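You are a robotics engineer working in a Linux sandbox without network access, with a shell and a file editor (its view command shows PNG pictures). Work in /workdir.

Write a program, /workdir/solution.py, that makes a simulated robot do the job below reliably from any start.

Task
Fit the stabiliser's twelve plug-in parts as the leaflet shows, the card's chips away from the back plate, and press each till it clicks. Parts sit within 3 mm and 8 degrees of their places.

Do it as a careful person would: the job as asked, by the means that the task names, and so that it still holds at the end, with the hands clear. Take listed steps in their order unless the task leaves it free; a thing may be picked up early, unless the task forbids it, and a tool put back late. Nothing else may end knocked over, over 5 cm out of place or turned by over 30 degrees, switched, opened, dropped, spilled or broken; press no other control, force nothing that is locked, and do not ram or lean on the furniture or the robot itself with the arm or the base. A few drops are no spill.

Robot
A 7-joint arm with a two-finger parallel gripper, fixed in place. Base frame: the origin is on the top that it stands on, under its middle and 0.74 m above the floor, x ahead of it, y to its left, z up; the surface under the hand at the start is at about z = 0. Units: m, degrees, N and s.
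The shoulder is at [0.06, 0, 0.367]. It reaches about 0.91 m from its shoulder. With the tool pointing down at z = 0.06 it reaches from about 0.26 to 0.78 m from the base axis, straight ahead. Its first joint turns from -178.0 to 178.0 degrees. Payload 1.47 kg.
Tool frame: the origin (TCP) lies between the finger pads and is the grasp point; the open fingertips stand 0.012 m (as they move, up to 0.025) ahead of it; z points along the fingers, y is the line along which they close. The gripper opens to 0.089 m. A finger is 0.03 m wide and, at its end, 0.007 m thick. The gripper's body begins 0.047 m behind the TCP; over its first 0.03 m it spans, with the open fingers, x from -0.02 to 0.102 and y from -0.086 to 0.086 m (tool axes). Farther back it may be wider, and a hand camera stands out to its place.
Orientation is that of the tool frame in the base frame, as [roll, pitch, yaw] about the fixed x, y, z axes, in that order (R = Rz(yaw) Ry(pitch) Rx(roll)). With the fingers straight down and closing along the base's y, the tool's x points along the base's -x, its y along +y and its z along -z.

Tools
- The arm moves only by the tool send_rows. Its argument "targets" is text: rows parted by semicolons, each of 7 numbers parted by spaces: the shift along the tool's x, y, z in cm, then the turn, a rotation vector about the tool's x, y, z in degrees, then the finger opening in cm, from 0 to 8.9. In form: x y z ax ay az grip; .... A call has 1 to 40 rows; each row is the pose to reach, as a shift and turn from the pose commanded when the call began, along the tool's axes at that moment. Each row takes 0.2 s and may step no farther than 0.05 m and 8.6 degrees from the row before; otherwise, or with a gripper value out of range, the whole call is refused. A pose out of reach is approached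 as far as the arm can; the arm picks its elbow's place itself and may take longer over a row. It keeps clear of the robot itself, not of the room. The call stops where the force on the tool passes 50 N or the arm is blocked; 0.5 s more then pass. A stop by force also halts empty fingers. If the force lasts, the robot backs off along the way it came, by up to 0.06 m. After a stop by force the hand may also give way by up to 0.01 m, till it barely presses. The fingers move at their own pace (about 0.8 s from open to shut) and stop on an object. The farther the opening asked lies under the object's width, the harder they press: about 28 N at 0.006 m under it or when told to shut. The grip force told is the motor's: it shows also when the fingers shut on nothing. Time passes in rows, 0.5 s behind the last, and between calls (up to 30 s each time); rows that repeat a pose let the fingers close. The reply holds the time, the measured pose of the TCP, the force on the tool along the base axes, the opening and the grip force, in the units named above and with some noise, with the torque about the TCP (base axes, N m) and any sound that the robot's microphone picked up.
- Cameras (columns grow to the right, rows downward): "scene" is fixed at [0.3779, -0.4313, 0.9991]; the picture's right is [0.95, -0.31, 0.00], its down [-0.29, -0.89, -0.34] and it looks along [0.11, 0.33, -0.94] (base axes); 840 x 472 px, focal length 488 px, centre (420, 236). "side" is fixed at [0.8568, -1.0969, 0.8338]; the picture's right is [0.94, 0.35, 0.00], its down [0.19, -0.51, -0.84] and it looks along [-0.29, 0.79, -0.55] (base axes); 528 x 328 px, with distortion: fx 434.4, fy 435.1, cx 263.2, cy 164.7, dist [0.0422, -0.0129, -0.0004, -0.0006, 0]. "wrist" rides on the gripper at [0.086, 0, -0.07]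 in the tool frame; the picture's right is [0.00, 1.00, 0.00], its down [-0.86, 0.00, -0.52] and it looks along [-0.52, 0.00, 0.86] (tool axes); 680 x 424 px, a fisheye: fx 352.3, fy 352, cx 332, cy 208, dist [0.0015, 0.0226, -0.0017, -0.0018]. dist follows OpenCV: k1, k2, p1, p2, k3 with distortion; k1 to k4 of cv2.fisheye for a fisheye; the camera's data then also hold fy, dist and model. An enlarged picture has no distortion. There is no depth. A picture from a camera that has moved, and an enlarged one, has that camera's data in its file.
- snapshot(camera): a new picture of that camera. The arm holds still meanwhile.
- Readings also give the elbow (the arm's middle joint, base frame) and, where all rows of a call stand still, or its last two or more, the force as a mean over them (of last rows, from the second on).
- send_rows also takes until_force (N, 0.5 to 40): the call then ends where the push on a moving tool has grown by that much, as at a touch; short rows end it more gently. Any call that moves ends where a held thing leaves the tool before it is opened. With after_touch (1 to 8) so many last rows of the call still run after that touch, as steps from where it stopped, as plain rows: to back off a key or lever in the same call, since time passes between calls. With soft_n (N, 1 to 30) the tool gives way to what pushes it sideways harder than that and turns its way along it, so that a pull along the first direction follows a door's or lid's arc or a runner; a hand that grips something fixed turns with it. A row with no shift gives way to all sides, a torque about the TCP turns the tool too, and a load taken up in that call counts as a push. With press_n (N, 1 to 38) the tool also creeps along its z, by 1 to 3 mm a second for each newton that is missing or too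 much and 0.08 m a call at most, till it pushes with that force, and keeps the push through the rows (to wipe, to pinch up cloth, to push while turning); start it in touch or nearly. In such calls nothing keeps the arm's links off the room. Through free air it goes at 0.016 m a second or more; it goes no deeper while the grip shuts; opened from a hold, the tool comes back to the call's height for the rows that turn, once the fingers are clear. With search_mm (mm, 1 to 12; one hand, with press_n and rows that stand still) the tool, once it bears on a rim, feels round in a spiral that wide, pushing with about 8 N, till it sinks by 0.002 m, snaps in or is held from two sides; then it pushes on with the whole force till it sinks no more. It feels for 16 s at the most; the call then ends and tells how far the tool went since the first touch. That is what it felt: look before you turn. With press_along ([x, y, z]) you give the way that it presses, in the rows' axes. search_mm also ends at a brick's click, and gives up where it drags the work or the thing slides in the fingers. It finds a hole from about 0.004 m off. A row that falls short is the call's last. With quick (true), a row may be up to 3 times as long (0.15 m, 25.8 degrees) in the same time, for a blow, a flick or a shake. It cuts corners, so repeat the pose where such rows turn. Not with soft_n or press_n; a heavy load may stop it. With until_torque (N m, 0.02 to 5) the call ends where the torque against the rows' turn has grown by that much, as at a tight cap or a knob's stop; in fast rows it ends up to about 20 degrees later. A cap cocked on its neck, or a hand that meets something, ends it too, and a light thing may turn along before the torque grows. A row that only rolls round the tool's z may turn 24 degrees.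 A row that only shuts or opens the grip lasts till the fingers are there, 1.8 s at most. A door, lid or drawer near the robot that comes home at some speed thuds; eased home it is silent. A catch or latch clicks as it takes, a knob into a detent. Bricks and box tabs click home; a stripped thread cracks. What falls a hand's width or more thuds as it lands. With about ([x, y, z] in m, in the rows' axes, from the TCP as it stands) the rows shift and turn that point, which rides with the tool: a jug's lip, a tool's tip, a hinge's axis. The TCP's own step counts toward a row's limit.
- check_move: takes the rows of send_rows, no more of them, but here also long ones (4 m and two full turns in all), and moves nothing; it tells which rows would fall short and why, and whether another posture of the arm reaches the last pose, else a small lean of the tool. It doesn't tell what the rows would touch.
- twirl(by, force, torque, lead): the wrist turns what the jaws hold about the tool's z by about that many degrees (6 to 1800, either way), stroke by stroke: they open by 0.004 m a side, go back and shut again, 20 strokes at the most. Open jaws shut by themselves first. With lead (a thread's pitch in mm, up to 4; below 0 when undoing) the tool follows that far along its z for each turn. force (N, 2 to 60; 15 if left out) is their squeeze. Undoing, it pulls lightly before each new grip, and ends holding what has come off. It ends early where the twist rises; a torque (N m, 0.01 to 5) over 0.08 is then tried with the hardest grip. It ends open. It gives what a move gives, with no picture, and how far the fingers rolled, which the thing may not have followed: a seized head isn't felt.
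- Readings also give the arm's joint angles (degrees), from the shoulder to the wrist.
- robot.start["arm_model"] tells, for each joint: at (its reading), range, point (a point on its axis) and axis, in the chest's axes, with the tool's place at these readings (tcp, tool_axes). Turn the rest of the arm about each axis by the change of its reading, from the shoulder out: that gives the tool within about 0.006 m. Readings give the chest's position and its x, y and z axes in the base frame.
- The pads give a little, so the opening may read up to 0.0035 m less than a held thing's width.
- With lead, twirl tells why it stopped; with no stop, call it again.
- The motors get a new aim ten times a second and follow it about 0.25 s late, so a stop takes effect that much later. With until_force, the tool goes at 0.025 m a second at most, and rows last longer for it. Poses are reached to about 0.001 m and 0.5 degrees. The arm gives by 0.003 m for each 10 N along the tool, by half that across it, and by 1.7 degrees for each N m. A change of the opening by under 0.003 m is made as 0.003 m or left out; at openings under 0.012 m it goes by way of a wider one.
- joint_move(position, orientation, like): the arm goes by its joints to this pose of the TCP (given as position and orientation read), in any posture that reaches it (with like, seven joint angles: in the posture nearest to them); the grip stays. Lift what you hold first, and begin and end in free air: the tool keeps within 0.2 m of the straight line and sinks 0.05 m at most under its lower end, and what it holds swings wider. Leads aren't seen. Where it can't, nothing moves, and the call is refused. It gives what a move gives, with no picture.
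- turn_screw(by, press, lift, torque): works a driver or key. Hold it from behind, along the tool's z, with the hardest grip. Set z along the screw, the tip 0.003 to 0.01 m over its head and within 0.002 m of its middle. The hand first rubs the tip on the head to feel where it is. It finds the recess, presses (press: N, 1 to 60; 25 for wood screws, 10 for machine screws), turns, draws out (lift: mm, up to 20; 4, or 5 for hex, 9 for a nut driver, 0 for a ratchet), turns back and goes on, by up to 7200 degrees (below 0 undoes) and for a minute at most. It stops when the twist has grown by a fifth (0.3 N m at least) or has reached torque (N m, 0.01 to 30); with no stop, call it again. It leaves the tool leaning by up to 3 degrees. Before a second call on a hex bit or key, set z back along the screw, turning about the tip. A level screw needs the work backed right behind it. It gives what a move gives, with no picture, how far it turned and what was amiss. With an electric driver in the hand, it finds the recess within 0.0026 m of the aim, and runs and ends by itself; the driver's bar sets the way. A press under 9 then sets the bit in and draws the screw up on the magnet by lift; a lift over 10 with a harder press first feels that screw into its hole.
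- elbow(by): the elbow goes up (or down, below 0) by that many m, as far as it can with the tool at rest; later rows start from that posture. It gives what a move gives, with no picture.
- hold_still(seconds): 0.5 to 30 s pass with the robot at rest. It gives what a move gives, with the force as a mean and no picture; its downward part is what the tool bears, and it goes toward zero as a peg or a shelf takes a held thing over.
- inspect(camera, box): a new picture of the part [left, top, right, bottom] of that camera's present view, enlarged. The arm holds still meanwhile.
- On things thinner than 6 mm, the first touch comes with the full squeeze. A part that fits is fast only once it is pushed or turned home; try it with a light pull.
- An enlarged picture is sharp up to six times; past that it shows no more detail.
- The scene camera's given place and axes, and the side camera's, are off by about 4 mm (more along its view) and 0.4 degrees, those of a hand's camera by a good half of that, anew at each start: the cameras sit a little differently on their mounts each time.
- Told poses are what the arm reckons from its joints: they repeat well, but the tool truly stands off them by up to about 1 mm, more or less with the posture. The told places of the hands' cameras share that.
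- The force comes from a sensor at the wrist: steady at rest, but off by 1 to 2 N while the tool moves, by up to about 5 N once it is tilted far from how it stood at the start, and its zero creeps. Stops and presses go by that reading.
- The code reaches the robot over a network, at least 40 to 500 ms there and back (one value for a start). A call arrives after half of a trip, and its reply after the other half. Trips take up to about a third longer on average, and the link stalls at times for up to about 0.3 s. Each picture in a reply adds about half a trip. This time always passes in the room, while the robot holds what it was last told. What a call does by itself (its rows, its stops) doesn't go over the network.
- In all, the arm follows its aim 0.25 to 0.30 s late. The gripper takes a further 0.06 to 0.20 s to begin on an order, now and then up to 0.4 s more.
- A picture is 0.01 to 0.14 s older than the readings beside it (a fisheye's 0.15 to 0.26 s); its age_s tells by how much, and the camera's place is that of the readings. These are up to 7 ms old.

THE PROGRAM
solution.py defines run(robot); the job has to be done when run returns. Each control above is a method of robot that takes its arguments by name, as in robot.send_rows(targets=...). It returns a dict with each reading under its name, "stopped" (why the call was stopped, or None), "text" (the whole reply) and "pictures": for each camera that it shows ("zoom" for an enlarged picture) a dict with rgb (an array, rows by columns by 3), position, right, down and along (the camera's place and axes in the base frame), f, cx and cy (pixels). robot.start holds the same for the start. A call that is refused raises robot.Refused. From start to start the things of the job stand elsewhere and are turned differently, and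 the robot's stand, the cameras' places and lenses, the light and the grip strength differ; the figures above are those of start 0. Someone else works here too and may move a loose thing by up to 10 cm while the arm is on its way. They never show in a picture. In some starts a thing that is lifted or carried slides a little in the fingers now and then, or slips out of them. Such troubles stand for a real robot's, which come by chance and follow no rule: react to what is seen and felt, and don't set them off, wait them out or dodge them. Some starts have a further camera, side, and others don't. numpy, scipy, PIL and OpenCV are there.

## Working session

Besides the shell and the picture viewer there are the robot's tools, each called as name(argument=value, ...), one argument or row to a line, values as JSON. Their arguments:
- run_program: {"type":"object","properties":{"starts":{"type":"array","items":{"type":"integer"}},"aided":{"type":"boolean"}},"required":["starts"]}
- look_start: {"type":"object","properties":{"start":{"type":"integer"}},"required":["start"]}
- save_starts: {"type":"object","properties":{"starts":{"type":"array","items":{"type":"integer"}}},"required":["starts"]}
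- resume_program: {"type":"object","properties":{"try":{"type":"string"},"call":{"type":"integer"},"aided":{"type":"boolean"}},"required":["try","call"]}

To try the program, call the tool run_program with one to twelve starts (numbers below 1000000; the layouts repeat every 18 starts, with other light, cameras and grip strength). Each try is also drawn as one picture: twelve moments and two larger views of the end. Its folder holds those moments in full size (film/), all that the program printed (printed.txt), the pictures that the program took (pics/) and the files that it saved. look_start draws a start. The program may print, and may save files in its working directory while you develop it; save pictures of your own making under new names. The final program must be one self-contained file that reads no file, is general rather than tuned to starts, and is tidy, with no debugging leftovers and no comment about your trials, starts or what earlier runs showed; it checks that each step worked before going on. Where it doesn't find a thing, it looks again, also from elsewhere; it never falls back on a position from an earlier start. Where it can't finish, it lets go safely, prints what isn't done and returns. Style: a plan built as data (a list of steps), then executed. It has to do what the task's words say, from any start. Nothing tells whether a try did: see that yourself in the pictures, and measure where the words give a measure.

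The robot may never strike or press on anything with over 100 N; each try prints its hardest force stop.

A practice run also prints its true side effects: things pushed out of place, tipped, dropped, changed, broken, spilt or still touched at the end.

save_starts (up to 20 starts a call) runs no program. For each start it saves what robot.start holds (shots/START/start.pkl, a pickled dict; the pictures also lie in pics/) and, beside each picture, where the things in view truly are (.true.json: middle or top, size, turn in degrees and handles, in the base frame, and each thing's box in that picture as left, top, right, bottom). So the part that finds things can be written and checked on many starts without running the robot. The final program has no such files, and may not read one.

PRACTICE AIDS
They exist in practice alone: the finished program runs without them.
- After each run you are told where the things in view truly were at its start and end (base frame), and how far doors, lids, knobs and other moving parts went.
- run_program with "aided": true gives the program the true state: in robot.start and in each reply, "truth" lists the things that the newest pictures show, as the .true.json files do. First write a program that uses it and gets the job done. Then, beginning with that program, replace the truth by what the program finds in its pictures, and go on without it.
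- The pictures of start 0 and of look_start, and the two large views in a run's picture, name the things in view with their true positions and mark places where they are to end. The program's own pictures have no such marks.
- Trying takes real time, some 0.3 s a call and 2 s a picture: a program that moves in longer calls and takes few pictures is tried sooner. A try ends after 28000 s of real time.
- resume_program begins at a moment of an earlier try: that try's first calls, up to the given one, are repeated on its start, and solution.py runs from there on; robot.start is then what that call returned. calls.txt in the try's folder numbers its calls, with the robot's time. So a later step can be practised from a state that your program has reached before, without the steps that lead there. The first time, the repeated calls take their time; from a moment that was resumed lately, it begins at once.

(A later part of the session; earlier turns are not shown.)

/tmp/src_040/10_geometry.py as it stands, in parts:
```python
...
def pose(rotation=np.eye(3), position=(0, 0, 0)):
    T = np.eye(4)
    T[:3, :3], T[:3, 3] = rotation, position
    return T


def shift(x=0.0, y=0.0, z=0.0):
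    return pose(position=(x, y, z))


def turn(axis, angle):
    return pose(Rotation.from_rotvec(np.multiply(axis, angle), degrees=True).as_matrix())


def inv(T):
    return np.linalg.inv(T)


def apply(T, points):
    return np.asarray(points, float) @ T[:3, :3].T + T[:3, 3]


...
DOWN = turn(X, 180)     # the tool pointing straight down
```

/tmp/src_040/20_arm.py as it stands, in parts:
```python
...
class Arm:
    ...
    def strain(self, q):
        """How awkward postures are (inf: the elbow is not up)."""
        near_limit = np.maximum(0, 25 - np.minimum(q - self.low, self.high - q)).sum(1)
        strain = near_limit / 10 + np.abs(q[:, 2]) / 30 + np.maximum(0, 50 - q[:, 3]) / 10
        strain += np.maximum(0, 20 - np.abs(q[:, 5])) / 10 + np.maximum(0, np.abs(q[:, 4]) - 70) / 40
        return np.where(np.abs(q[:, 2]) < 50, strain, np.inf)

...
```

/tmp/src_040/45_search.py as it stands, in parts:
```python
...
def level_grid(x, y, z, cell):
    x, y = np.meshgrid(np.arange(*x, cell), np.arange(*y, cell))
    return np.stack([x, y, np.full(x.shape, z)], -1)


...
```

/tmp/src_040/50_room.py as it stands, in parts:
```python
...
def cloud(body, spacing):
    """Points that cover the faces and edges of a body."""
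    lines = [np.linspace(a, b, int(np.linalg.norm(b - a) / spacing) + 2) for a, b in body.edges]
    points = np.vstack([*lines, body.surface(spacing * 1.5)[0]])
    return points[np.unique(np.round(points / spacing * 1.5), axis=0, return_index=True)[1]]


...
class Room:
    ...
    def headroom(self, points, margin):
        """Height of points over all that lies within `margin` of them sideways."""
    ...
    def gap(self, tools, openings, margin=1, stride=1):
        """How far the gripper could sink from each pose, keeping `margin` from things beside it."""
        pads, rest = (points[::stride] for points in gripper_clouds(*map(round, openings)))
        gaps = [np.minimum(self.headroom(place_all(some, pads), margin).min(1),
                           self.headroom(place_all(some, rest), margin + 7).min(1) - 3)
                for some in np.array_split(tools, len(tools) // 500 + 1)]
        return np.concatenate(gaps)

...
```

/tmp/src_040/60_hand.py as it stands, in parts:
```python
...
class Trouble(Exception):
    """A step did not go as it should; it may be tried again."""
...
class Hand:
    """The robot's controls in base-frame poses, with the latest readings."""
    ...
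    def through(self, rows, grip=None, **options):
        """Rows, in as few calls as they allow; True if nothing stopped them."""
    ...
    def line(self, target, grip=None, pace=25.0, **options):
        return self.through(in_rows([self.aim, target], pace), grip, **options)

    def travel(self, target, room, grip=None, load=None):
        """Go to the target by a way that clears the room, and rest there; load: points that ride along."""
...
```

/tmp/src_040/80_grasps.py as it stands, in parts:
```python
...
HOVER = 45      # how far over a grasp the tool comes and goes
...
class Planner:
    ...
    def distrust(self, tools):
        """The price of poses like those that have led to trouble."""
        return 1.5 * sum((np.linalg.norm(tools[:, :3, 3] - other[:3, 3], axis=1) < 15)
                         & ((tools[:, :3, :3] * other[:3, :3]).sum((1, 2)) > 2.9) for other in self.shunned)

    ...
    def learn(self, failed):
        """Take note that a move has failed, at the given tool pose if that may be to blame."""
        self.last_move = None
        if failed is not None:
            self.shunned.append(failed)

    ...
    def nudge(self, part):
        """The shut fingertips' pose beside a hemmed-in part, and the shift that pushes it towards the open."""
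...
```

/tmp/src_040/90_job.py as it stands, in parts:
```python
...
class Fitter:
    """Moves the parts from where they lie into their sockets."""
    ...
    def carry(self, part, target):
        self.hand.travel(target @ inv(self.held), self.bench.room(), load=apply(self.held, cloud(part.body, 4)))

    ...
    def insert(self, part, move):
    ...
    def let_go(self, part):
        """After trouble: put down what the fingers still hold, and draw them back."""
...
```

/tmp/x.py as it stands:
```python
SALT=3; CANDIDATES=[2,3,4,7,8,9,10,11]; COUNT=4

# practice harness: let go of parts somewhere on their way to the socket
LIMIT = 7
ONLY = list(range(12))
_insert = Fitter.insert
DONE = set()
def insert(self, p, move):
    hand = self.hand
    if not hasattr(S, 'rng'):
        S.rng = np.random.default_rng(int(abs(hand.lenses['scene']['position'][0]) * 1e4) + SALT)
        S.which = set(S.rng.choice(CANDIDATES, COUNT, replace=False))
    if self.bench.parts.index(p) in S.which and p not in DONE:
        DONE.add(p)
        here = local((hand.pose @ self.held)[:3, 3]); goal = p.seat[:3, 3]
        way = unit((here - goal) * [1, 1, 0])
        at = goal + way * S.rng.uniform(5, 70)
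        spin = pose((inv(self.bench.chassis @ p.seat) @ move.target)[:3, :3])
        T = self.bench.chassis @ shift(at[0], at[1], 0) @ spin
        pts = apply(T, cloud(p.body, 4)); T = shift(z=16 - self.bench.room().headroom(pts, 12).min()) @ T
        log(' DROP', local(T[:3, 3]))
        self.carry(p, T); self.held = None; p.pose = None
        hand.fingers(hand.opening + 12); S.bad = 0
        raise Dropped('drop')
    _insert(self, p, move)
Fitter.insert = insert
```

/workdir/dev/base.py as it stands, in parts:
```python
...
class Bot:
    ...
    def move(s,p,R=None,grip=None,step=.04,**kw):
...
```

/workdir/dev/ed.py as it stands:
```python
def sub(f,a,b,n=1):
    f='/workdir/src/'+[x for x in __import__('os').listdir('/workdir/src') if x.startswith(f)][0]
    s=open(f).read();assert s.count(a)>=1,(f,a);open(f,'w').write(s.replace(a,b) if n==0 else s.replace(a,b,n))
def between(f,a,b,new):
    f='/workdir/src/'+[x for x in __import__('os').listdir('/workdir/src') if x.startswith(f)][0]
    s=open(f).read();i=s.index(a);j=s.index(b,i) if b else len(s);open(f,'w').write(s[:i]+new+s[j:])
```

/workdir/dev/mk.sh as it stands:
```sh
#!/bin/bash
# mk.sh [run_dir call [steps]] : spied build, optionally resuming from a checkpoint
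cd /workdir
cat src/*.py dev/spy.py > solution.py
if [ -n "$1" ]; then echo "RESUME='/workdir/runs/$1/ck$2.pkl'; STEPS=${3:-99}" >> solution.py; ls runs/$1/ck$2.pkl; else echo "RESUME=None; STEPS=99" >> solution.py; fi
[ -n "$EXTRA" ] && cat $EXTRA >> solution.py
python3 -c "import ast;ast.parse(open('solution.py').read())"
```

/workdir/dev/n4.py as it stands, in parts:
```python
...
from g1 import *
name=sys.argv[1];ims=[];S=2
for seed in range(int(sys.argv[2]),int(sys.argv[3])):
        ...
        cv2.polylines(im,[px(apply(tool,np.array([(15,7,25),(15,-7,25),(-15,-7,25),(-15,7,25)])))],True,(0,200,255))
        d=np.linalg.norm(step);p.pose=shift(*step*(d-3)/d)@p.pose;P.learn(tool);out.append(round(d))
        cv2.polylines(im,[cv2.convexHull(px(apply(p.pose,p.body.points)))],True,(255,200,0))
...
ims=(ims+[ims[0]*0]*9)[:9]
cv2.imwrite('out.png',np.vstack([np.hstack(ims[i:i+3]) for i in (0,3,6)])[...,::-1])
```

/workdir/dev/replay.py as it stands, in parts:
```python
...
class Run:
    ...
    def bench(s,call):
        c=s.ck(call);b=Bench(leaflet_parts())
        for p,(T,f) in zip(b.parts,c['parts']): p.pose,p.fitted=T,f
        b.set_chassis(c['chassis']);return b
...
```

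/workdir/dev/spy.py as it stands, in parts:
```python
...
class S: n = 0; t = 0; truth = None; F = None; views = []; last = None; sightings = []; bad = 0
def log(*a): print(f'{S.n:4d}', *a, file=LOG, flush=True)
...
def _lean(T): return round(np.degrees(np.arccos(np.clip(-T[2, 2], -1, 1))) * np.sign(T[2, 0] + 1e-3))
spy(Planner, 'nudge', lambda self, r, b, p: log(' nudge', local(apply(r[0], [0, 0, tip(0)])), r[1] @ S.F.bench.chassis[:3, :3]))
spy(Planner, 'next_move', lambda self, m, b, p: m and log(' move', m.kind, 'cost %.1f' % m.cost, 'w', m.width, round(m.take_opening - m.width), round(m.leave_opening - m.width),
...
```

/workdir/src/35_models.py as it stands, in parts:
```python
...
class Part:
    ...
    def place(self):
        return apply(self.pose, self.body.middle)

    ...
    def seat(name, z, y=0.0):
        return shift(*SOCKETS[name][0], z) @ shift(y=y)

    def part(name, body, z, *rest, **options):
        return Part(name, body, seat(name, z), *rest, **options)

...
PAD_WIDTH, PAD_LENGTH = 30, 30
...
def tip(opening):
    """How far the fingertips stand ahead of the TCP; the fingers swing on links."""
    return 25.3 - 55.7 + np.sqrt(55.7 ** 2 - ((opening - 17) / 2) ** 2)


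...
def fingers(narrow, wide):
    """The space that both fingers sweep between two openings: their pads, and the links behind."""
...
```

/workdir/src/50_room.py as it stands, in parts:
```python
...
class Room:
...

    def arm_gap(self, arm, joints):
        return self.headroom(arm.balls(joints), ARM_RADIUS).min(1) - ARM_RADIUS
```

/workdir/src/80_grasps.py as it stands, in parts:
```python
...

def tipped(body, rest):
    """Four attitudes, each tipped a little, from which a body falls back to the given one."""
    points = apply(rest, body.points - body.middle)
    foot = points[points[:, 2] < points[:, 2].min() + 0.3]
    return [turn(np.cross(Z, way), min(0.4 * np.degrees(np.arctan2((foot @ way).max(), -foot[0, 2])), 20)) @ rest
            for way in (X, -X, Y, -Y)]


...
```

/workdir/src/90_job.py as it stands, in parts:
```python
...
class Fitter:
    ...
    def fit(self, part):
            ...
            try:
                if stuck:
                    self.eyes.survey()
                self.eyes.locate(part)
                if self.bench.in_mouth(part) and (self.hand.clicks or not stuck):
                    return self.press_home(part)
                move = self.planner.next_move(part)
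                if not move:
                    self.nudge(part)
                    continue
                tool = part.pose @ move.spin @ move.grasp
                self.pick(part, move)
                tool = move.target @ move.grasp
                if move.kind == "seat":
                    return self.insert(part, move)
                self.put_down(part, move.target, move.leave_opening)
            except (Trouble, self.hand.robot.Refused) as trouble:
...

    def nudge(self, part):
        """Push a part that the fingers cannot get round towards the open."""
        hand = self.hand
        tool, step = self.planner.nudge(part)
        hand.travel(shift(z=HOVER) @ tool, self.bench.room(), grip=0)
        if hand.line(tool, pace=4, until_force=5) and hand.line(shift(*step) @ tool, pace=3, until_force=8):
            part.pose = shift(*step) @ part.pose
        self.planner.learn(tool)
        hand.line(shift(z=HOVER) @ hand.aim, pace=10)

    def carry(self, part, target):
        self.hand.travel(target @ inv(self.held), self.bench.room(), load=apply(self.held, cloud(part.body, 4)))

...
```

View /workdir/dev/out.png

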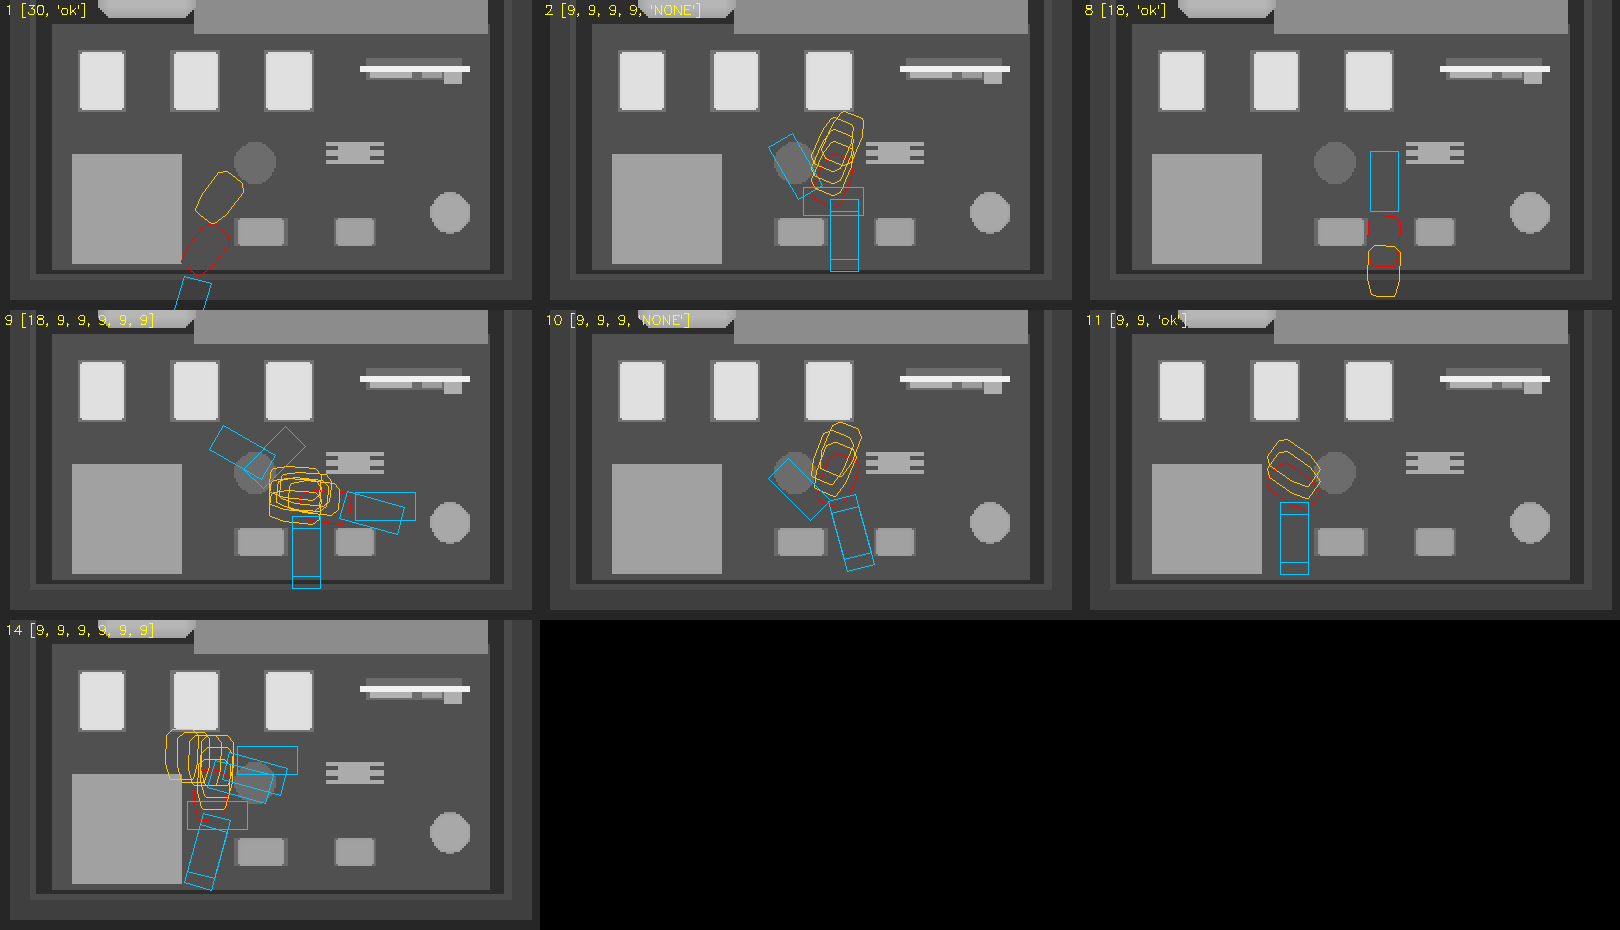

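```bash
cd /workdir && python3 - <<'E'
import sys;sys.path.insert(0,'/workdir/dev')
from ed import *
between('80','    def nudge(self, part):','def tipped','''    def drag(self, part):
        """The shut fingertips' pose on top of a hemmed-in part, and the shift that takes it towards the open."""
        room = self.bench.room(part)
        points, low = apply(part.pose, cloud(part.body, 2)), part.place - 3 * Z
        crest, way_out = points[points[:, 2] > points[:, 2].max() - 1].mean(0), room.way_out(low)
        offsets = list(itertools.product(range(0, 360, 15), (0, -10, 10), (0, -4, 4)))
        tools = np.array([shift(*crest) @ turn(Z, yaw) @ DOWN @ shift(x, y, -tip(0)) for yaw, x, y in offsets])
        costs = np.abs(offsets) @ [0, 0.03, 0.1] + self.distrust(tools)
        free = room.gap(tools, (0, 0), stride=3) > 2
        if free.any():
            tools, costs = tools[free], costs[free] + self.strain(tools[free], room) / 2
        drags = []
        for way in range(0, 360, 15) if free.any() else ():
            left = np.flatnonzero(np.isfinite(costs))
            for length in range(4, 41, 4):
                step = apply(turn(Z, way), length * X)
                if not len(left) or room.headroom(low + step, 4) < min(room.headroom(low, 4), 0):
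                    break
                left = left[room.gap(shift(*step) @ tools[left], (0, 0), stride=3) > 2]
                drags += [(costs[i] + way_out(step) / 10 + length / 100, tools[i], step) for i in left if length > 8]
        if not drags:
            raise Trouble("the fingers cannot get at it")
        return min(drags, key=lambda drag: drag[0])[1:]


''')
between('90','    def nudge(self, part):','    def carry','''    def drag(self, part):
        """Draw a part that the fingers cannot get round towards the open, with the fingertips on top of it."""
        hand = self.hand
        tool, step = self.planner.drag(part)
        hand.travel(shift(z=HOVER) @ tool, self.bench.room(), grip=0)
        hand.through([shift(z=z) @ tool for z in (*range(40, 4, -4), *np.arange(4, -3, -0.4))], until_force=3)
        if hand.stopped and hand.pose[2, 3] < tool[2, 3] + 3:
            hand.line(shift(*step - 0.5 * Z) @ hand.aim, pace=3, until_force=12)
            part.pose = shift(*(hand.pose - tool)[:2, 3]) @ part.pose
        self.planner.learn(tool)
        hand.line(shift(z=HOVER) @ hand.aim, pace=10)

''')
sub('90','self.nudge(part)','self.drag(part)')
sub('50','''        return lambda step: left.flat[np.linalg.norm(grid - point - step, axis=-1).argmin()]''','''        return lambda step: left.flat[np.linalg.norm(grid - point - step, axis=-1).argmin()]''')
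E
sed -i "s/spy(Planner, 'nudge'/spy(Planner, 'drag'/" dev/spy.py; sed -i 's/P.nudge/P.drag/; s/step\*(d-3)\/d/step/' dev/n4.py; grep -n "def level_grid" -A8 src/*.py; grep -n "def shift" -A3 src/10*.py
python3 - <<'E'
import sys;sys.path.insert(0,'/workdir/dev')
from ed import *
sub('80','''                drags += [(costs[i] + way_out(step) / 10 + length / 100, tools[i], step) for i in left if length > 8]
''','''                if len(left) and length > 8:
                    i = left[costs[left].argmin()]
                    drags.append((costs[i] + way_out(step) / 10 + length / 100, tools[i], step))
''')
E
cd dev; timeout 570 python3 -u n4.py 'pilot lamp' 0 20
```

```text
src/45_search.py:13:def level_grid(x, y, z, cell):
src/45_search.py-14-    x, y = np.meshgrid(np.arange(*x, cell), np.arange(*y, cell))
src/45_search.py-15-    return np.stack([x, y, np.full(x.shape, z)], -1)
src/45_search.py-16-
src/45_search.py-17-
src/45_search.py-18-def smoothed(view, point, size):
src/45_search.py-19-    """The picture, blurred by `size` mm at the point's distance."""
src/45_search.py-20-    return cv2.GaussianBlur(view.rgb, (0, 0), max(size * view.scale(point), 0.3))
src/45_search.py-21-
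27:def shift(x=0.0, y=0.0, z=0.0):
28-    return pose(position=(x, y, z))
29-
30-Traceback (most recent call last):
  File "<stdin>", line 43, in <module>
  File "/workdir/dev/ed.py", line 3, in sub
    s=open(f).read();assert s.count(a)>=1,(f,a);open(f,'w').write(s.replace(a,b) if n==0 else s.replace(a,b,n))
                            ^^^^^^^^^^^^^
AssertionError: ('/workdir/src/50_room.py', '        return lambda step: left.flat[np.linalg.norm(grid - point - step, axis=-1).argmin()]')
Traceback (most recent call last):
  File "/workdir/dev/n4.py", line 13, in <module>
    try: tool,step=P.drag(p)
                   ~~~~~~^^^
  File "/workdir/src/80_grasps.py", line 227, in drag
    crest, way_out = points[points[:, 2] > points[:, 2].max() - 1].mean(0), room.way_out(low)
                                                                            ^^^^^^^^^^^^
AttributeError: 'Room' object has no attribute 'way_out'
```

View /workdir/dev/out.png

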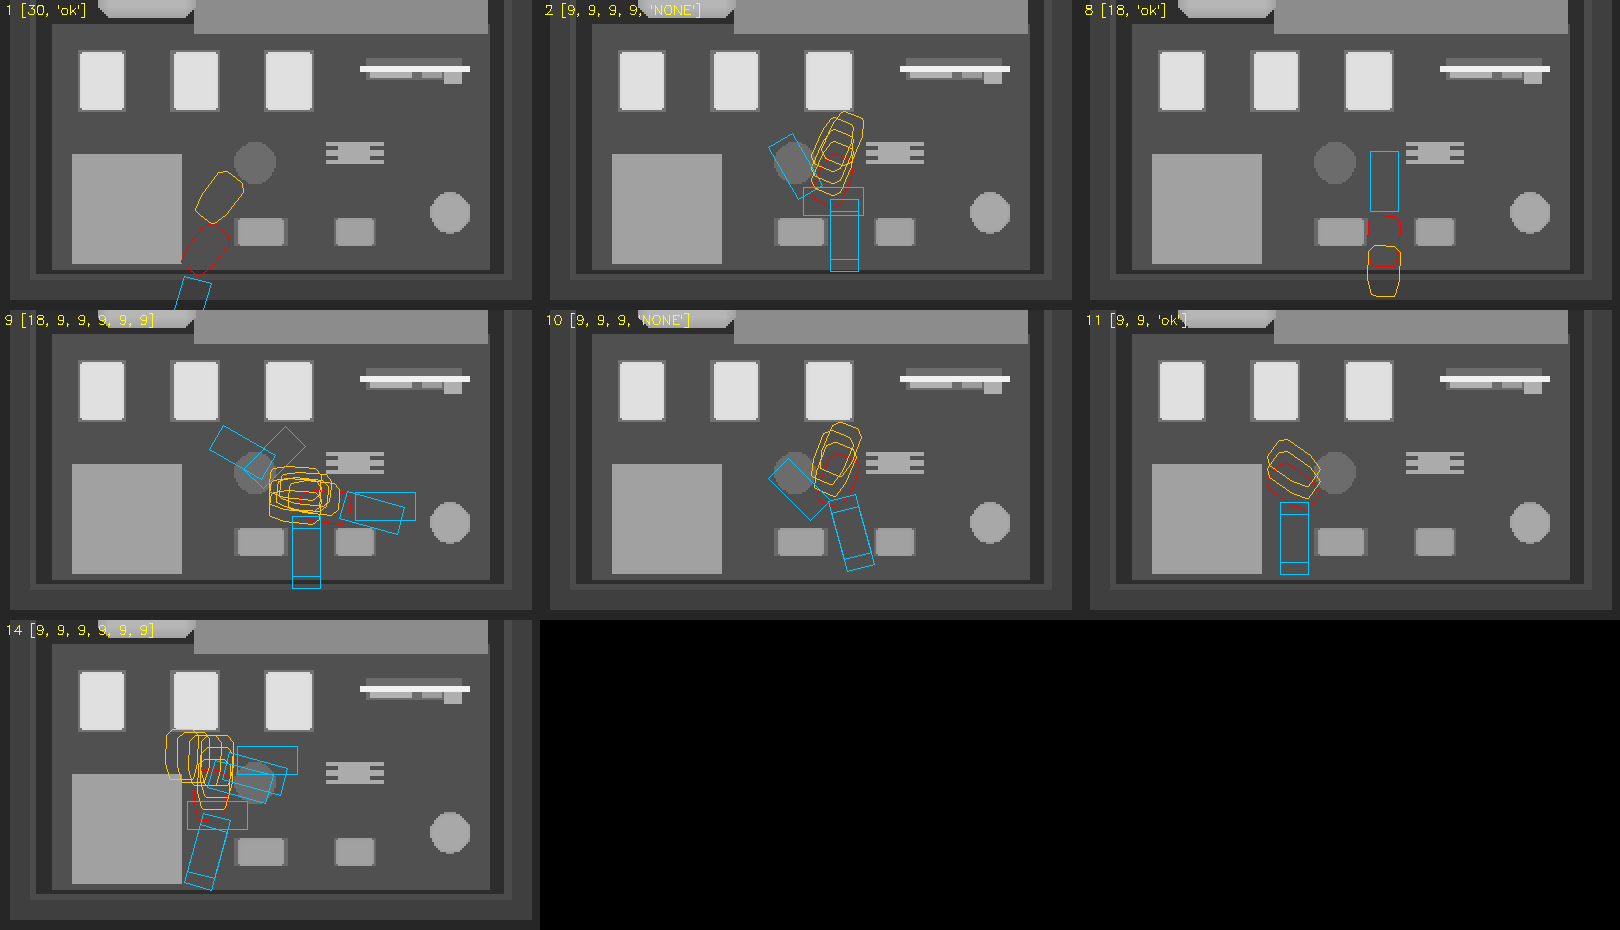

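```bash
cd /workdir && python3 - <<'E'
import sys;sys.path.insert(0,'/workdir/dev')
from ed import *
sub('50','''    def arm_gap(self''','''    def way_out(self, point):
        """How far it is into the open from a shift of the point, at its height; narrow places count for more."""
        grid = point + level_grid((-150, 151), (-150, 151), 0, 2)
        toll = 2 + sum(np.float32(dear) * (self.headroom(grid, margin) < 0) for margin, dear in ((3, 60), (7, 6)))
        left = np.float32(1e4) * (self.headroom(grid, 16) < 0)
        for _ in range(120):
            left = np.minimum(left, cv2.erode(left, np.ones((3, 3))) + toll)
        return lambda step: left.flat[np.linalg.norm(grid - point - step, axis=-1).argmin()]

    def arm_gap(self''')
E
cd dev; cat > push.py <<'E'
def push(self, part):
        room = self.bench.room(part)
        points, low = apply(part.pose, cloud(part.body, 1.5)), part.place - 3 * Z
        top, way_out = points[:, 2].max() - part.place[2], room.way_out(low)
        flanks, pushes = ((0, PAD_WIDTH / 2, 7), (90, 7, PAD_WIDTH / 2)), []
        for way in range(0, 360, 15):
            frame = shift(*part.place) @ turn(Z, way)
            steps, local = np.arange(0, 46, 3)[:, None] * frame[:3, 0], apply(inv(frame), points)
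            slides = room.headroom(low + steps, 3) >= min(room.headroom(low, 3), 0)
            left=[way_out(s) for s in steps]
            for (yaw, ahead, aside), side, rise in itertools.product(flanks, (0, -0.5, 0.5, -1, 1), (0, 0.65)):
                met = local[(np.abs(local[:, 1] - side * aside) < aside + 1) & (local[:, 2] > rise * top - 1), 0]
                tool = frame @ shift(met.min(initial=0) - ahead - 2, side * aside, rise * top + tip(0))
                tool = tool @ turn(Z, yaw) @ DOWN
                free = room.gap(np.array([shift(*step) @ tool for step in steps]), (0, 0), stride=3) > 0.7
                for i in np.flatnonzero(np.logical_and.accumulate(free & slides))[3:]:
                    cost = left[i - 1] / 10 + abs(side) + rise + i / 30
                    pushes += [(cost, tool @ turn(Z, roll), steps[i]) for roll in (0, 180)]
        if pushes:
            costs, tools, steps = map(np.array, zip(*pushes))
            costs += self.strain(tools, room) / 2 + self.distrust(tools)
            if np.isfinite(costs.min()):
                return tools[costs.argmin()], steps[costs.argmin()]
        raise Trouble("the fingers cannot get at it")
E
sed -i "s/^name=sys.argv\[1\];ims/if len(sys.argv)>4: exec(open('push.py').read());Planner.drag=push\nname=sys.argv[1];ims/" n4.py; sed -i "s/cv2.imwrite('out.png'/cv2.imwrite('out2.png' if len(sys.argv)>4 else 'out.png'/" n4.py
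(timeout 570 python3 -u n4.py 'pilot lamp' 0 20 > /tmp/a.txt 2>&1 & timeout 570 python3 -u n4.py 'pilot lamp' 0 20 push > /tmp/b.txt 2>&1; wait); echo drag; cat /tmp/a.txt; echo push; cat /tmp/b.txt
```

```text
drag
1 [16, 12, 'ok'] 6s
2 [40, 'ok'] 3s
8 [20, 'ok'] 3s
9 [40, 12, 'ok'] 6s
10 [40, 16, 'ok'] 6s
11 [40, 12, 'ok'] 6s
14 [40, 16, 'ok'] 6s
17 [40, 36, 'ok'] 6s
18 [40, 16, 'ok'] 4s
19 [32, 'ok'] 3s
push
1 [27, 'ok'] 3s
2 [42, 9, 15, 9, 9, 9] 19s
8 [24, 'ok'] 3s
9 [33, 9, 9, 9, 9, 9] 19s
10 [36, 15, 15, 9, 12, 33] 21s
11 [30, 27, 'ok'] 4s
14 [33, 30, 'ok'] 6s
17 [21, 'NONE'] 4s
18 [24, 21, 9, 9, 12, 9] 21s
19 [36, 'ok'] 4s
```

View /workdir/dev/out.png

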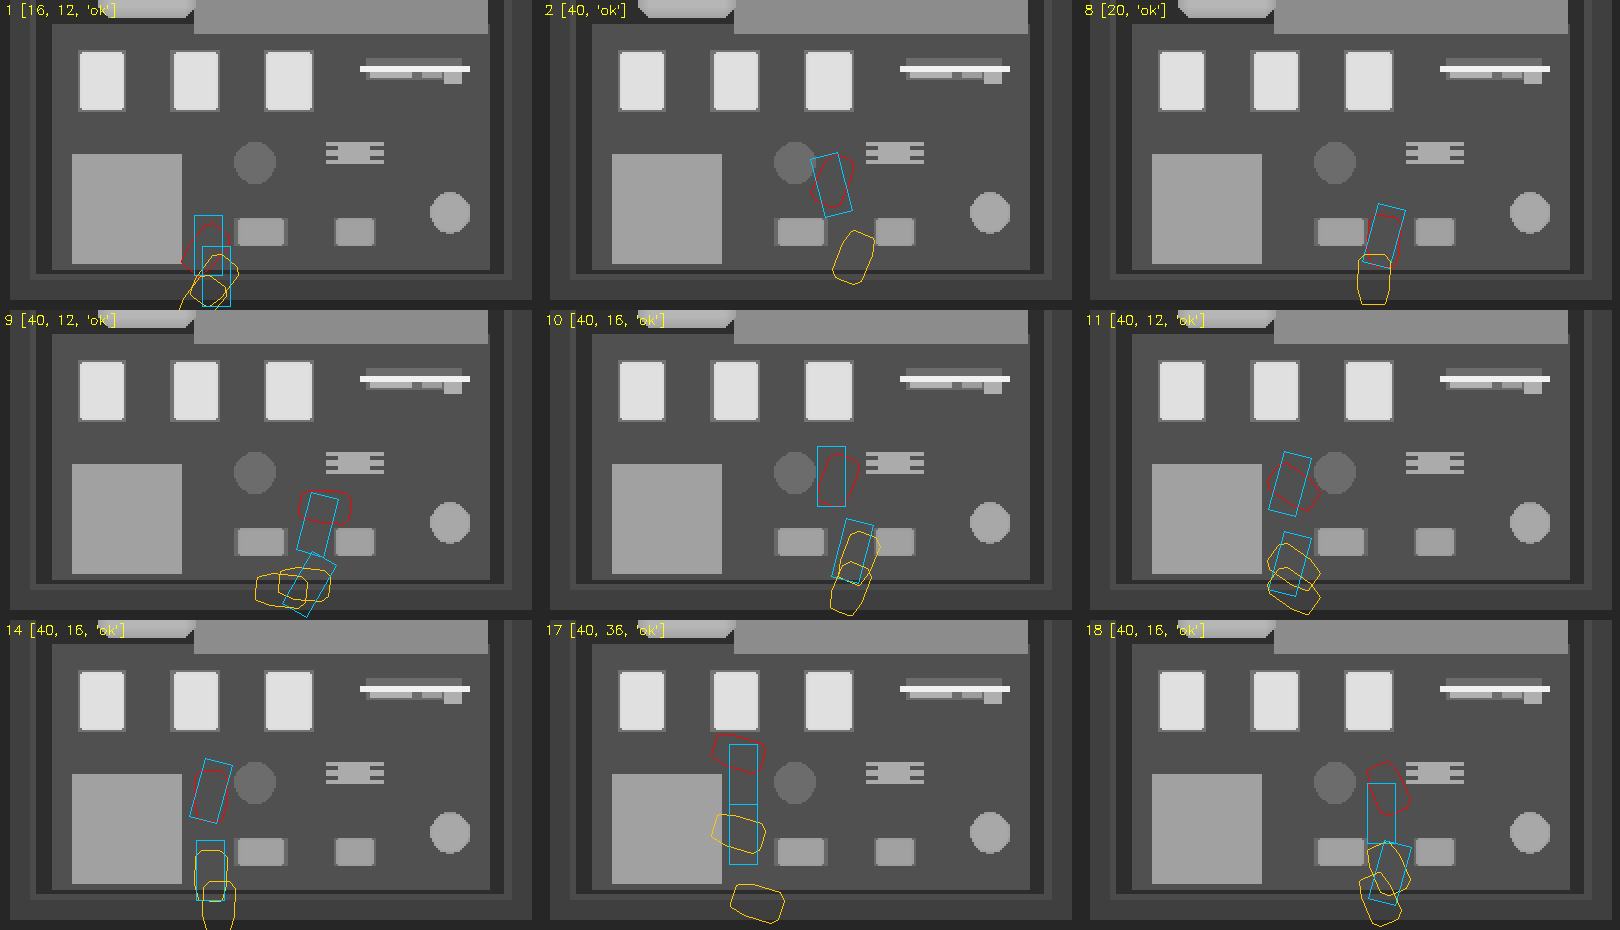

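```bash
cd /workdir && cat > dev/drop3.py <<'E'

# practice harness: let go of one part again and again inside the board
LIMIT = 7
class Again(Exception): pass
_insert = Fitter.insert
S.drops = 0
def insert(self, p, move):
    hand = self.hand
    if not hasattr(S, 'rng'): S.rng = np.random.default_rng(SALT)
    if p.name == WHO and S.drops < COUNT:
        S.drops += 1
        spin = pose((inv(self.bench.chassis @ p.seat) @ move.target)[:3, :3])
        at = p.seat[:2, 3] + S.rng.uniform(-1, 1, 2) * [30, 22]
        T = self.bench.chassis @ shift(at[0], at[1], 0) @ spin
        pts = apply(T, cloud(p.body, 4)); T = shift(z=14 - self.bench.room().headroom(pts, 12).min()) @ T
        log(' DROP', local(T[:3, 3]))
        self.carry(p, T); self.held = None; p.pose = None; p.last_seen = T[:3, 3]
        hand.fingers(hand.opening + 12); S.bad = 0; self.let_go(p)
        raise Again()
    _insert(self, p, move)
Fitter.insert = insert
_fit = Fitter.fit
def fit_(self, p):
    while True:
        try: return _fit(self, p)
        except Again: self.planner.last_move = None
Fitter.fit = fit_
_line = Hand.line
def line_(self, target, grip=None, pace=25.0, **o):
    if o.get('until_force') == 12: log('   drag begins F', self.force, 'tip', local(apply(self.pose, [0, 0, tip(0)])))
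    r = _line(self, target, grip, pace, **o)
    if o.get('until_force') == 12: log('   drag ends F', self.force, 'tip', local(apply(self.pose, [0, 0, tip(0)])), r)
    return r
Hand.line = line_
E
grep -H "PILOT LAMP\|HEAT SINK\|REAR FUSE" runs/036_start110/log.txt runs/036_start113/log.txt; (echo "SALT=1; WHO='pilot lamp'; COUNT=6"; cat dev/drop3.py) > /tmp/x.py; N=$(grep "PILOT LAMP" runs/036_start110/log.txt | tail -1 | awk '{print $1}'); EXTRA=/tmp/x.py dev/mk.sh 036_start110 $N 1
```

```text
runs/036_start110/log.txt: 199 REAR FUSE real 270
runs/036_start110/log.txt: 487 HEAT SINK real 539
runs/036_start110/log.txt: 515 HEAT SINK real 564
runs/036_start110/log.txt: 543 PILOT LAMP real 592
runs/036_start110/log.txt: 563 PILOT LAMP real 608
runs/036_start113/log.txt: 209 REAR FUSE real 288
runs/036_start113/log.txt: 517 HEAT SINK real 588
runs/036_start113/log.txt: 540 HEAT SINK real 610
runs/036_start113/log.txt: 572 PILOT LAMP real 647
runs/036_start113/log.txt: 596 PILOT LAMP real 668
runs/036_start110/ck563.pkl
```

resume_program(
  try="036_start110",
  call=563,
  aided=true,
)

```text
start 110: the program ran to its end; ended at 1640 s after 324 calls; force stops 0; side effects: none; picture: runs/041_start110/film.png
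truly, at the start (base frame, m): blue relay middle [0.302, 0.194, 0.022], turned -152.0 degrees; orange relay middle [0.1, 0.424, 0.022], turned 120.0 degrees; black relay middle [0.213, 0.398, 0.022], turned 171.0 degrees; cartridge fuse middle [0.205, 0.29, 0.023], turned 0.0 degrees; cartridge fuse middle [0.135, 0.29, 0.023], turned 0.0 degrees; fuse cover middle [0.168, 0.232, 0.023], turned 168.0 degrees; control card middle [0.58, 0.376, 0.034], turned 0.0 degrees; green link block middle [0.6, 0.302, 0.018], turned -71.0 degrees; grey link block middle [0.556, 0.164, 0.018], turned -160.0 degrees; pilot lamp middle [0.621, 0.256, 0.019], turned 67.0 degrees; heat sink middle [0.584, 0.197, 0.016], turned -9.0 degrees; trimmer cap middle [0.679, 0.261, 0.019], turned -149.0 degrees
truly, at the end (base frame, m): blue relay middle [0.305, 0.326, 0.045], turned 2.0 degrees; orange relay middle [0.352, 0.327, 0.045], turned 0.0 degrees; black relay middle [0.399, 0.327, 0.045], turned 0.0 degrees; cartridge fuse middle [0.319, 0.275, 0.036], turned 0.0 degrees; cartridge fuse middle [0.319, 0.249, 0.036], turned 0.0 degrees; fuse cover middle [0.318, 0.262, 0.035], turned -90.0 degrees; control card middle [0.462, 0.329, 0.046], turned 0.0 degrees; green link block middle [0.385, 0.25, 0.036], turned 1.0 degrees; grey link block middle [0.432, 0.25, 0.035], turned 0.0 degrees; pilot lamp middle [0.359, 0.285, 0.031], turned 107.0 degrees; heat sink middle [0.432, 0.29, 0.036], turned 0.0 degrees; trimmer cap middle [0.48, 0.26, 0.041], turned 145.0 degrees; stabiliser chassis middle [0.39, 0.322, 0.036], turned 0.0 degrees; stabiliser job board middle [0.39, 0.31, 0.011], turned 0.0 degrees; stabiliser leaflet middle [0.39, 0.58, 0.133], turned 0.0 degrees
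97, in call
    if S.bad > LIMIT or time.time() - S.t > 3000: raise RuntimeError('dev limit')
                                                  ^^^^^^^^^^^^^^^^^^^^^^^^^^^^^^^
RuntimeError: dev limit
```

```bash
cd /workdir; grep -v "PILOT\|glance\|picked\|socket\|in hand" runs/041_start110/log.txt | sed 's/\[.0\.[^]]*\]//' | cut -c1-130 | head -90
```

```text
 569  study True  at [ 120.8 -290.1   12.5] up [ 0  0 10] truth-est [-0.2  0.4  0.5]
 569  move seat cost 1.0 w 16 16 16 lean 0 0 tip 
 577  DROP [ -7.2 -17.2  78. ]
 596  survey; missing []
 604  study True  at [-28.6 -26.6  31.1] up [-10   0   0] truth-est [-0.5 -0.4 -0.2]
 604  nudge [-31.1 -27.3  38.7] [  0.1 -40.    0. ]
 608    drag begins F [-1.5 -0.5 -0.3] tip [-30.9 -27.1  38. ]
 609    drag ends F [-1.6 -0.4 -1.1] tip [-30.8 -67.4  37.3] True
 617  study False  at [-28.4 -66.8  31.1] up [-10   0   0] truth-est [ 0.4 38.7 -0.2]
 625  survey; missing []
 632  study True  at [-28.1 -28.4  31.1] up [ 0 10  0] truth-est [ 0.   0.3 -0.2]
 632  nudge [-30.5 -29.1  38.7] [  0.1 -40.    0. ]
 635    drag begins F [-1.1 -0.3  0.2] tip [-30.6 -29.5  38.1]
 636    drag ends F  tip [-30.5 -69.   37.5] True
 644  study False  at [-28.1 -68.3  31.1] up [ 0 10  0] truth-est [ 0.1 40.3 -0.2]
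 654  survey; missing []
 661  study True  at [-28.8 -28.3  31.1] up [ 0 10  0] truth-est [ 0.7  0.3 -0.2]
 661  nudge [-31.2 -29.   38.7] [  0.1 -40.    0. ]
 664    drag begins F [-1.2  0.  -0.7] tip [-31.1 -28.9  38. ]
 665    drag ends F [-1.2  0.4 -0.8] tip [-31.2 -69.2  37.5] True
 672  study False  at [-28.7 -68.4  31.1] up [ 0 10  0] truth-est [-0.3 40.4 -0.2]
 681  survey; missing []
 688  study True  at [-28.5 -28.4  31.1] up [-10   0   0] truth-est [-0.6  0.3 -0.2]
 688  nudge [-22.4 -24.2  38.7] [  0.1 -32.    0. ]
 691    drag begins F  tip [-22.4 -23.6  38.1]
 692    drag ends F [-1.3  0.2 -0.5] tip [-22.3 -55.5  37.7] True
 699  study True  at [-32.2 -29.2  33.9] up [-2  0 10] truth-est [ 3.1  1.1 -3. ]
 699  nudge [-29.4 -30.2  46.7] [  0.1 -40.    0. ]
 709  study True  at [-28.8 -28.5  31.1] up [ 0 10  0] truth-est [-0.3  0.4 -0.2]
 709  nudge [-21.3 -29.3  38.7] [  7.3 -27.    0. ]
 716    drag begins F [-1.7 -0.3  0. ] tip [-21.  -29.8  37.9]
 717    *  F=[-1.1, 1.9, -0.4] w=0.0/20.9 pop  
 717    drag ends F [-1.1  1.9 -0.4] tip [-14.1 -56.5  38.4] True
 724  study True  at [-28.4 -28.6  31.3] up [-3 10  0] truth-est [-0.7  0.6 -0.4]
 724  nudge [-20.3 -29.4  38.9] [ -7.2 -27.1   0. ]
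 727    drag begins F [-1.6 -0.2 -0.4] tip [-19.7 -29.   38.1]
 728    drag ends F [-1.2  0.5 -1. ] tip [-27.2 -55.9  37.7] True
 735  study True  at [-28.8 -29.1  31.1] up [ 0 10  0] truth-est [-0.3  1.  -0.2]
 735  nudge [-31.2 -29.9  38.7] [  0.1 -40.    0. ]
 739    drag begins F [-1.8  0.2 -0.5] tip [-31.3 -29.5  38.1]
 740    drag ends F [-1.3 -0.1 -1. ] tip [-31.1 -70.1  37.7] True
 748  study False  at [-28.6 -69.3  31.1] up [ 0 10  0] truth-est [-3.4 46.2 -0.2]
 756  survey; missing []
 763  study True  at [-31.2 -23.8  31.1] up [ 0 10  0] truth-est [-0.9  0.7 -0.2]
 763  nudge [-31.  -34.2  38.7] [  0.1 -40.    0. ]
 766    drag begins F [-1.5 -0.2 -0.2] tip [-30.9 -34.1  38. ]
 767    drag ends F [-1.5  0.4 -1.1] tip [-30.6 -73.7  37.7] True
 774  study False  at [-30.9 -63.3  31.1] up [ 0 10  0] truth-est [-2.1 42.3 -0.2]
 783  survey; missing []
 791  study True  at [-32.6 -21.2  31.1] up [ 0 10  0] truth-est [-0.5  0.1 -0.2]
 791  nudge [-27.9 -29.   38.7] [  0.1 -24.    0. ]
 794    drag begins F [-1.6 -0.3 -0.3] tip [-28.2 -28.8  38.1]
 795    drag ends F [-1.   0.  -1.2] tip [-27.9 -53.5  37.8] True
 802  study True  at [-31.9 -25.9  31.1] up [ 0 10  0] truth-est [-0.2  0.8 -0.2]
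 802  nudge [-23.6 -25.   38.7] [  0.1 -32.    0. ]
 806    drag begins F [-1.5 -0.2 -0.9] tip [-23.1 -25.   38. ]
 807    drag ends F [-1.5  0.5 -1. ] tip [-23.3 -56.9  38.1] True
 815  study False  at [-31.6 -57.9  31.1] up [ 0 10  0] truth-est [-0.5 32.8 -0.2]
 825  survey; missing []
 832  study True  at [-31.8 -25.9  31.1] up [ 0 10  0] truth-est [-0.3  0.8 -0.2]
 832  nudge [-27.2 -33.7  38.7] [  0.1 -20.    0. ]
 836    drag begins F [-1.4 -0.3 -0.9] tip [-27.  -33.3  38. ]
 837    drag ends F [-1.1 -0.3 -1.4] tip [-27.4 -54.   37.3] True
 847  study True  at [-31.  -32.8  31.1] up [-10   0   0] truth-est [-0.1 -0.3 -0.2]
 847  nudge [-32.1 -44.2  38.7] [  0.1 -40.    0. ]
 850    drag begins F [-1.3 -0.4 -0.9] tip [-32.5 -43.8  38.1]
 851    drag ends F [-1.9 -0.3 -1.4] tip [-32.4 -84.9  38. ] True
 858  study False  at [-31.3 -73.5  31.1] up [-10   0   0] truth-est [ 0.4 36.4 -0.2]
 868  survey; missing []
 875  study True  at [-30.9 -36.9  31.1] up [ 0 10  0] truth-est [-0.1 -0.1 -0.2]
 875  nudge [-30.9 -47.3  38.7] [  0.1 -40.    0. ]
 879    drag begins F [-1.9 -0.3 -0.2] tip [-31.5 -47.2  38. ]
 880    drag ends F [-1.9  0.5 -0.8] tip [-31.3 -87.3  37.2] True
 887  study False  at [-31.4 -76.9  31.1] up [ 0 10  0] truth-est [ 0.4 39.8 -0.2]
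 888 dev limit
 888 END real 352
```

```bash
cd /workdir; grep -ho "/[0-9.]* [a-z][a-z ,;]*" runs/0[34]*/spy.txt | sed 's#^/[0-9.]* ##; s/ *stopped.*//; s/ q$//' | sort | uniq -c | sort -rn | head; grep -H " pop" runs/0[234]*/spy.txt | cut -c1-200; grep -n "^71[4-8] " runs/041_start110/spy.txt | cut -c1-220
```

```text
    290 snap  
    162 snap
      5 pop  
runs/024_start33/spy.txt:125 send_rows 5 {} t=232.6 p=[395.  326.2  88.7] F=[-0.1, -0.7, -0.2] w=20.9/27.4 pop  
runs/033_start43/spy.txt:364 send_rows 11 {} t=707.1 p=[438.1 180.8 106.7] F=[0.2, 0.2, -0.2] w=1.9/23.8 pop  
runs/033_start43/spy.txt:443 send_rows 10 {} t=873.1 p=[427.3 193.5  89.9] F=[-0.4, 0.0, -0.8] w=54.0/27.9 pop  
runs/033_start43/spy.txt:611 send_rows 11 {} t=1219.6 p=[429.6 187.5 102.9] F=[-0.7, 0.3, -0.7] w=54.0/27.5 pop  
runs/033_start43/spy.txt:660 send_rows 11 {} t=1318.0 p=[445.7 173.5  90.6] F=[0.4, 1.4, 0.6] w=54.0/28.0 pop  
runs/041_start110/spy.txt:717 send_rows 10 {'until_force': 12} t=1296.5 p=[376.  265.5  63.1] F=[-1.1, 1.9, -0.4] w=0.0/20.9 pop   q=[  37   23    3  140   -3   17 -138]
151:714 send_rows 3 {} t=1287.3 p=[369.  293.2 108.6] F=[-1.0, -0.1, -0.7] w=0.0/20.8    q=[  40   17    3  138   -2   25 -136]
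152:715 hold_still  {'seconds': 0.5} t=1288.4 p=[368.6 292.7 108.1] F=[-1.5, 0.3, -0.9] w=0.0/20.6    q=[  40   17    3  138   -2   25 -136]
153:716 send_rows 27 {'until_force': 3} t=1293.8 p=[369.1 292.2  62.6] F=[-1.7, -0.3, 0.0] w=0.0/22.1  stopped in row 23: the force on the tool changed by as much as was asked  q=[  40   25    3  137   -3   18 -135]
154:717 send_rows 10 {'until_force': 12} t=1296.5 p=[376.  265.5  63.1] F=[-1.1, 1.9, -0.4] w=0.0/20.9 pop   q=[  37   23    3  140   -3   17 -138]
155:718 send_rows 5 {} t=1298.1 p=[375.8 265.2 107.4] F=[-1.2, 0.3, -1.0] w=0.0/20.9    q=[  36   15    4  141   -3   24 -138]
```

```bash
cd /workdir && python3 - <<'E'
import sys;sys.path.insert(0,'/workdir/dev')
from ed import *
sub('80','room.gap(tools, (0, 0), stride=3) > 2','room.gap(tools, (0, 0), 3, stride=3) > 2')
sub('80','@ tools[left], (0, 0), stride=3) > 2','@ tools[left], (0, 0), 3, stride=3) > 2')
sub('90','''            hand.line(shift(*step - 0.5 * Z) @ hand.aim, pace=3, until_force=12)
''','''            hand.line(shift(z=-1.8) @ hand.aim, pace=1)
            hand.line(shift(*step) @ hand.aim, pace=3, until_force=12)
''')
E
sed -i 's/LIMIT = 7/LIMIT = 12/' dev/drop3.py; (echo "SALT=1; WHO='pilot lamp'; COUNT=6"; cat dev/drop3.py) > /tmp/x.py; EXTRA=/tmp/x.py dev/mk.sh 036_start110 563 1
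```

```text
runs/036_start110/ck563.pkl
```

resume_program(
  try="036_start110",
  call=563,
  aided=true,
)

```text
start 110: the program ran to its end; ended at 1847 s after 408 calls; force stops 1, the hardest at 50 N; side effects: none; picture: runs/042_start110/film.png
truly, at the start (base frame, m): blue relay middle [0.302, 0.194, 0.022], turned -152.0 degrees; orange relay middle [0.1, 0.424, 0.022], turned 120.0 degrees; black relay middle [0.213, 0.398, 0.022], turned 171.0 degrees; cartridge fuse middle [0.205, 0.29, 0.023], turned 0.0 degrees; cartridge fuse middle [0.135, 0.29, 0.023], turned 0.0 degrees; fuse cover middle [0.168, 0.232, 0.023], turned 168.0 degrees; control card middle [0.58, 0.376, 0.034], turned 0.0 degrees; green link block middle [0.6, 0.302, 0.018], turned -71.0 degrees; grey link block middle [0.556, 0.164, 0.018], turned -160.0 degrees; pilot lamp middle [0.621, 0.256, 0.019], turned 67.0 degrees; heat sink middle [0.584, 0.197, 0.016], turned -9.0 degrees; trimmer cap middle [0.679, 0.261, 0.019], turned -149.0 degrees
truly, at the end (base frame, m): blue relay middle [0.305, 0.326, 0.045], turned 2.0 degrees; orange relay middle [0.352, 0.326, 0.045], turned 0.0 degrees; black relay middle [0.399, 0.326, 0.045], turned 0.0 degrees; cartridge fuse middle [0.319, 0.275, 0.036], turned 0.0 degrees; cartridge fuse middle [0.319, 0.249, 0.036], turned 0.0 degrees; fuse cover middle [0.318, 0.262, 0.035], turned -90.0 degrees; control card middle [0.462, 0.329, 0.046], turned 0.0 degrees; green link block middle [0.385, 0.25, 0.035], turned 0.0 degrees; grey link block middle [0.432, 0.25, 0.035], turned 0.0 degrees; pilot lamp middle [0.365, 0.256, 0.031], turned 3.0 degrees; heat sink middle [0.432, 0.29, 0.036], turned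 0.0 degrees; trimmer cap middle [0.48, 0.26, 0.041], turned 145.0 degrees; stabiliser chassis middle [0.39, 0.322, 0.036], turned 0.0 degrees; stabiliser job board middle [0.39, 0.31, 0.011], turned 0.0 degrees; stabiliser leaflet middle [0.39, 0.58, 0.133], turned 0.0 degrees
Could not fit the pilot lamp: no hold on it suits its socket.
Not done: fit the pilot lamp
```

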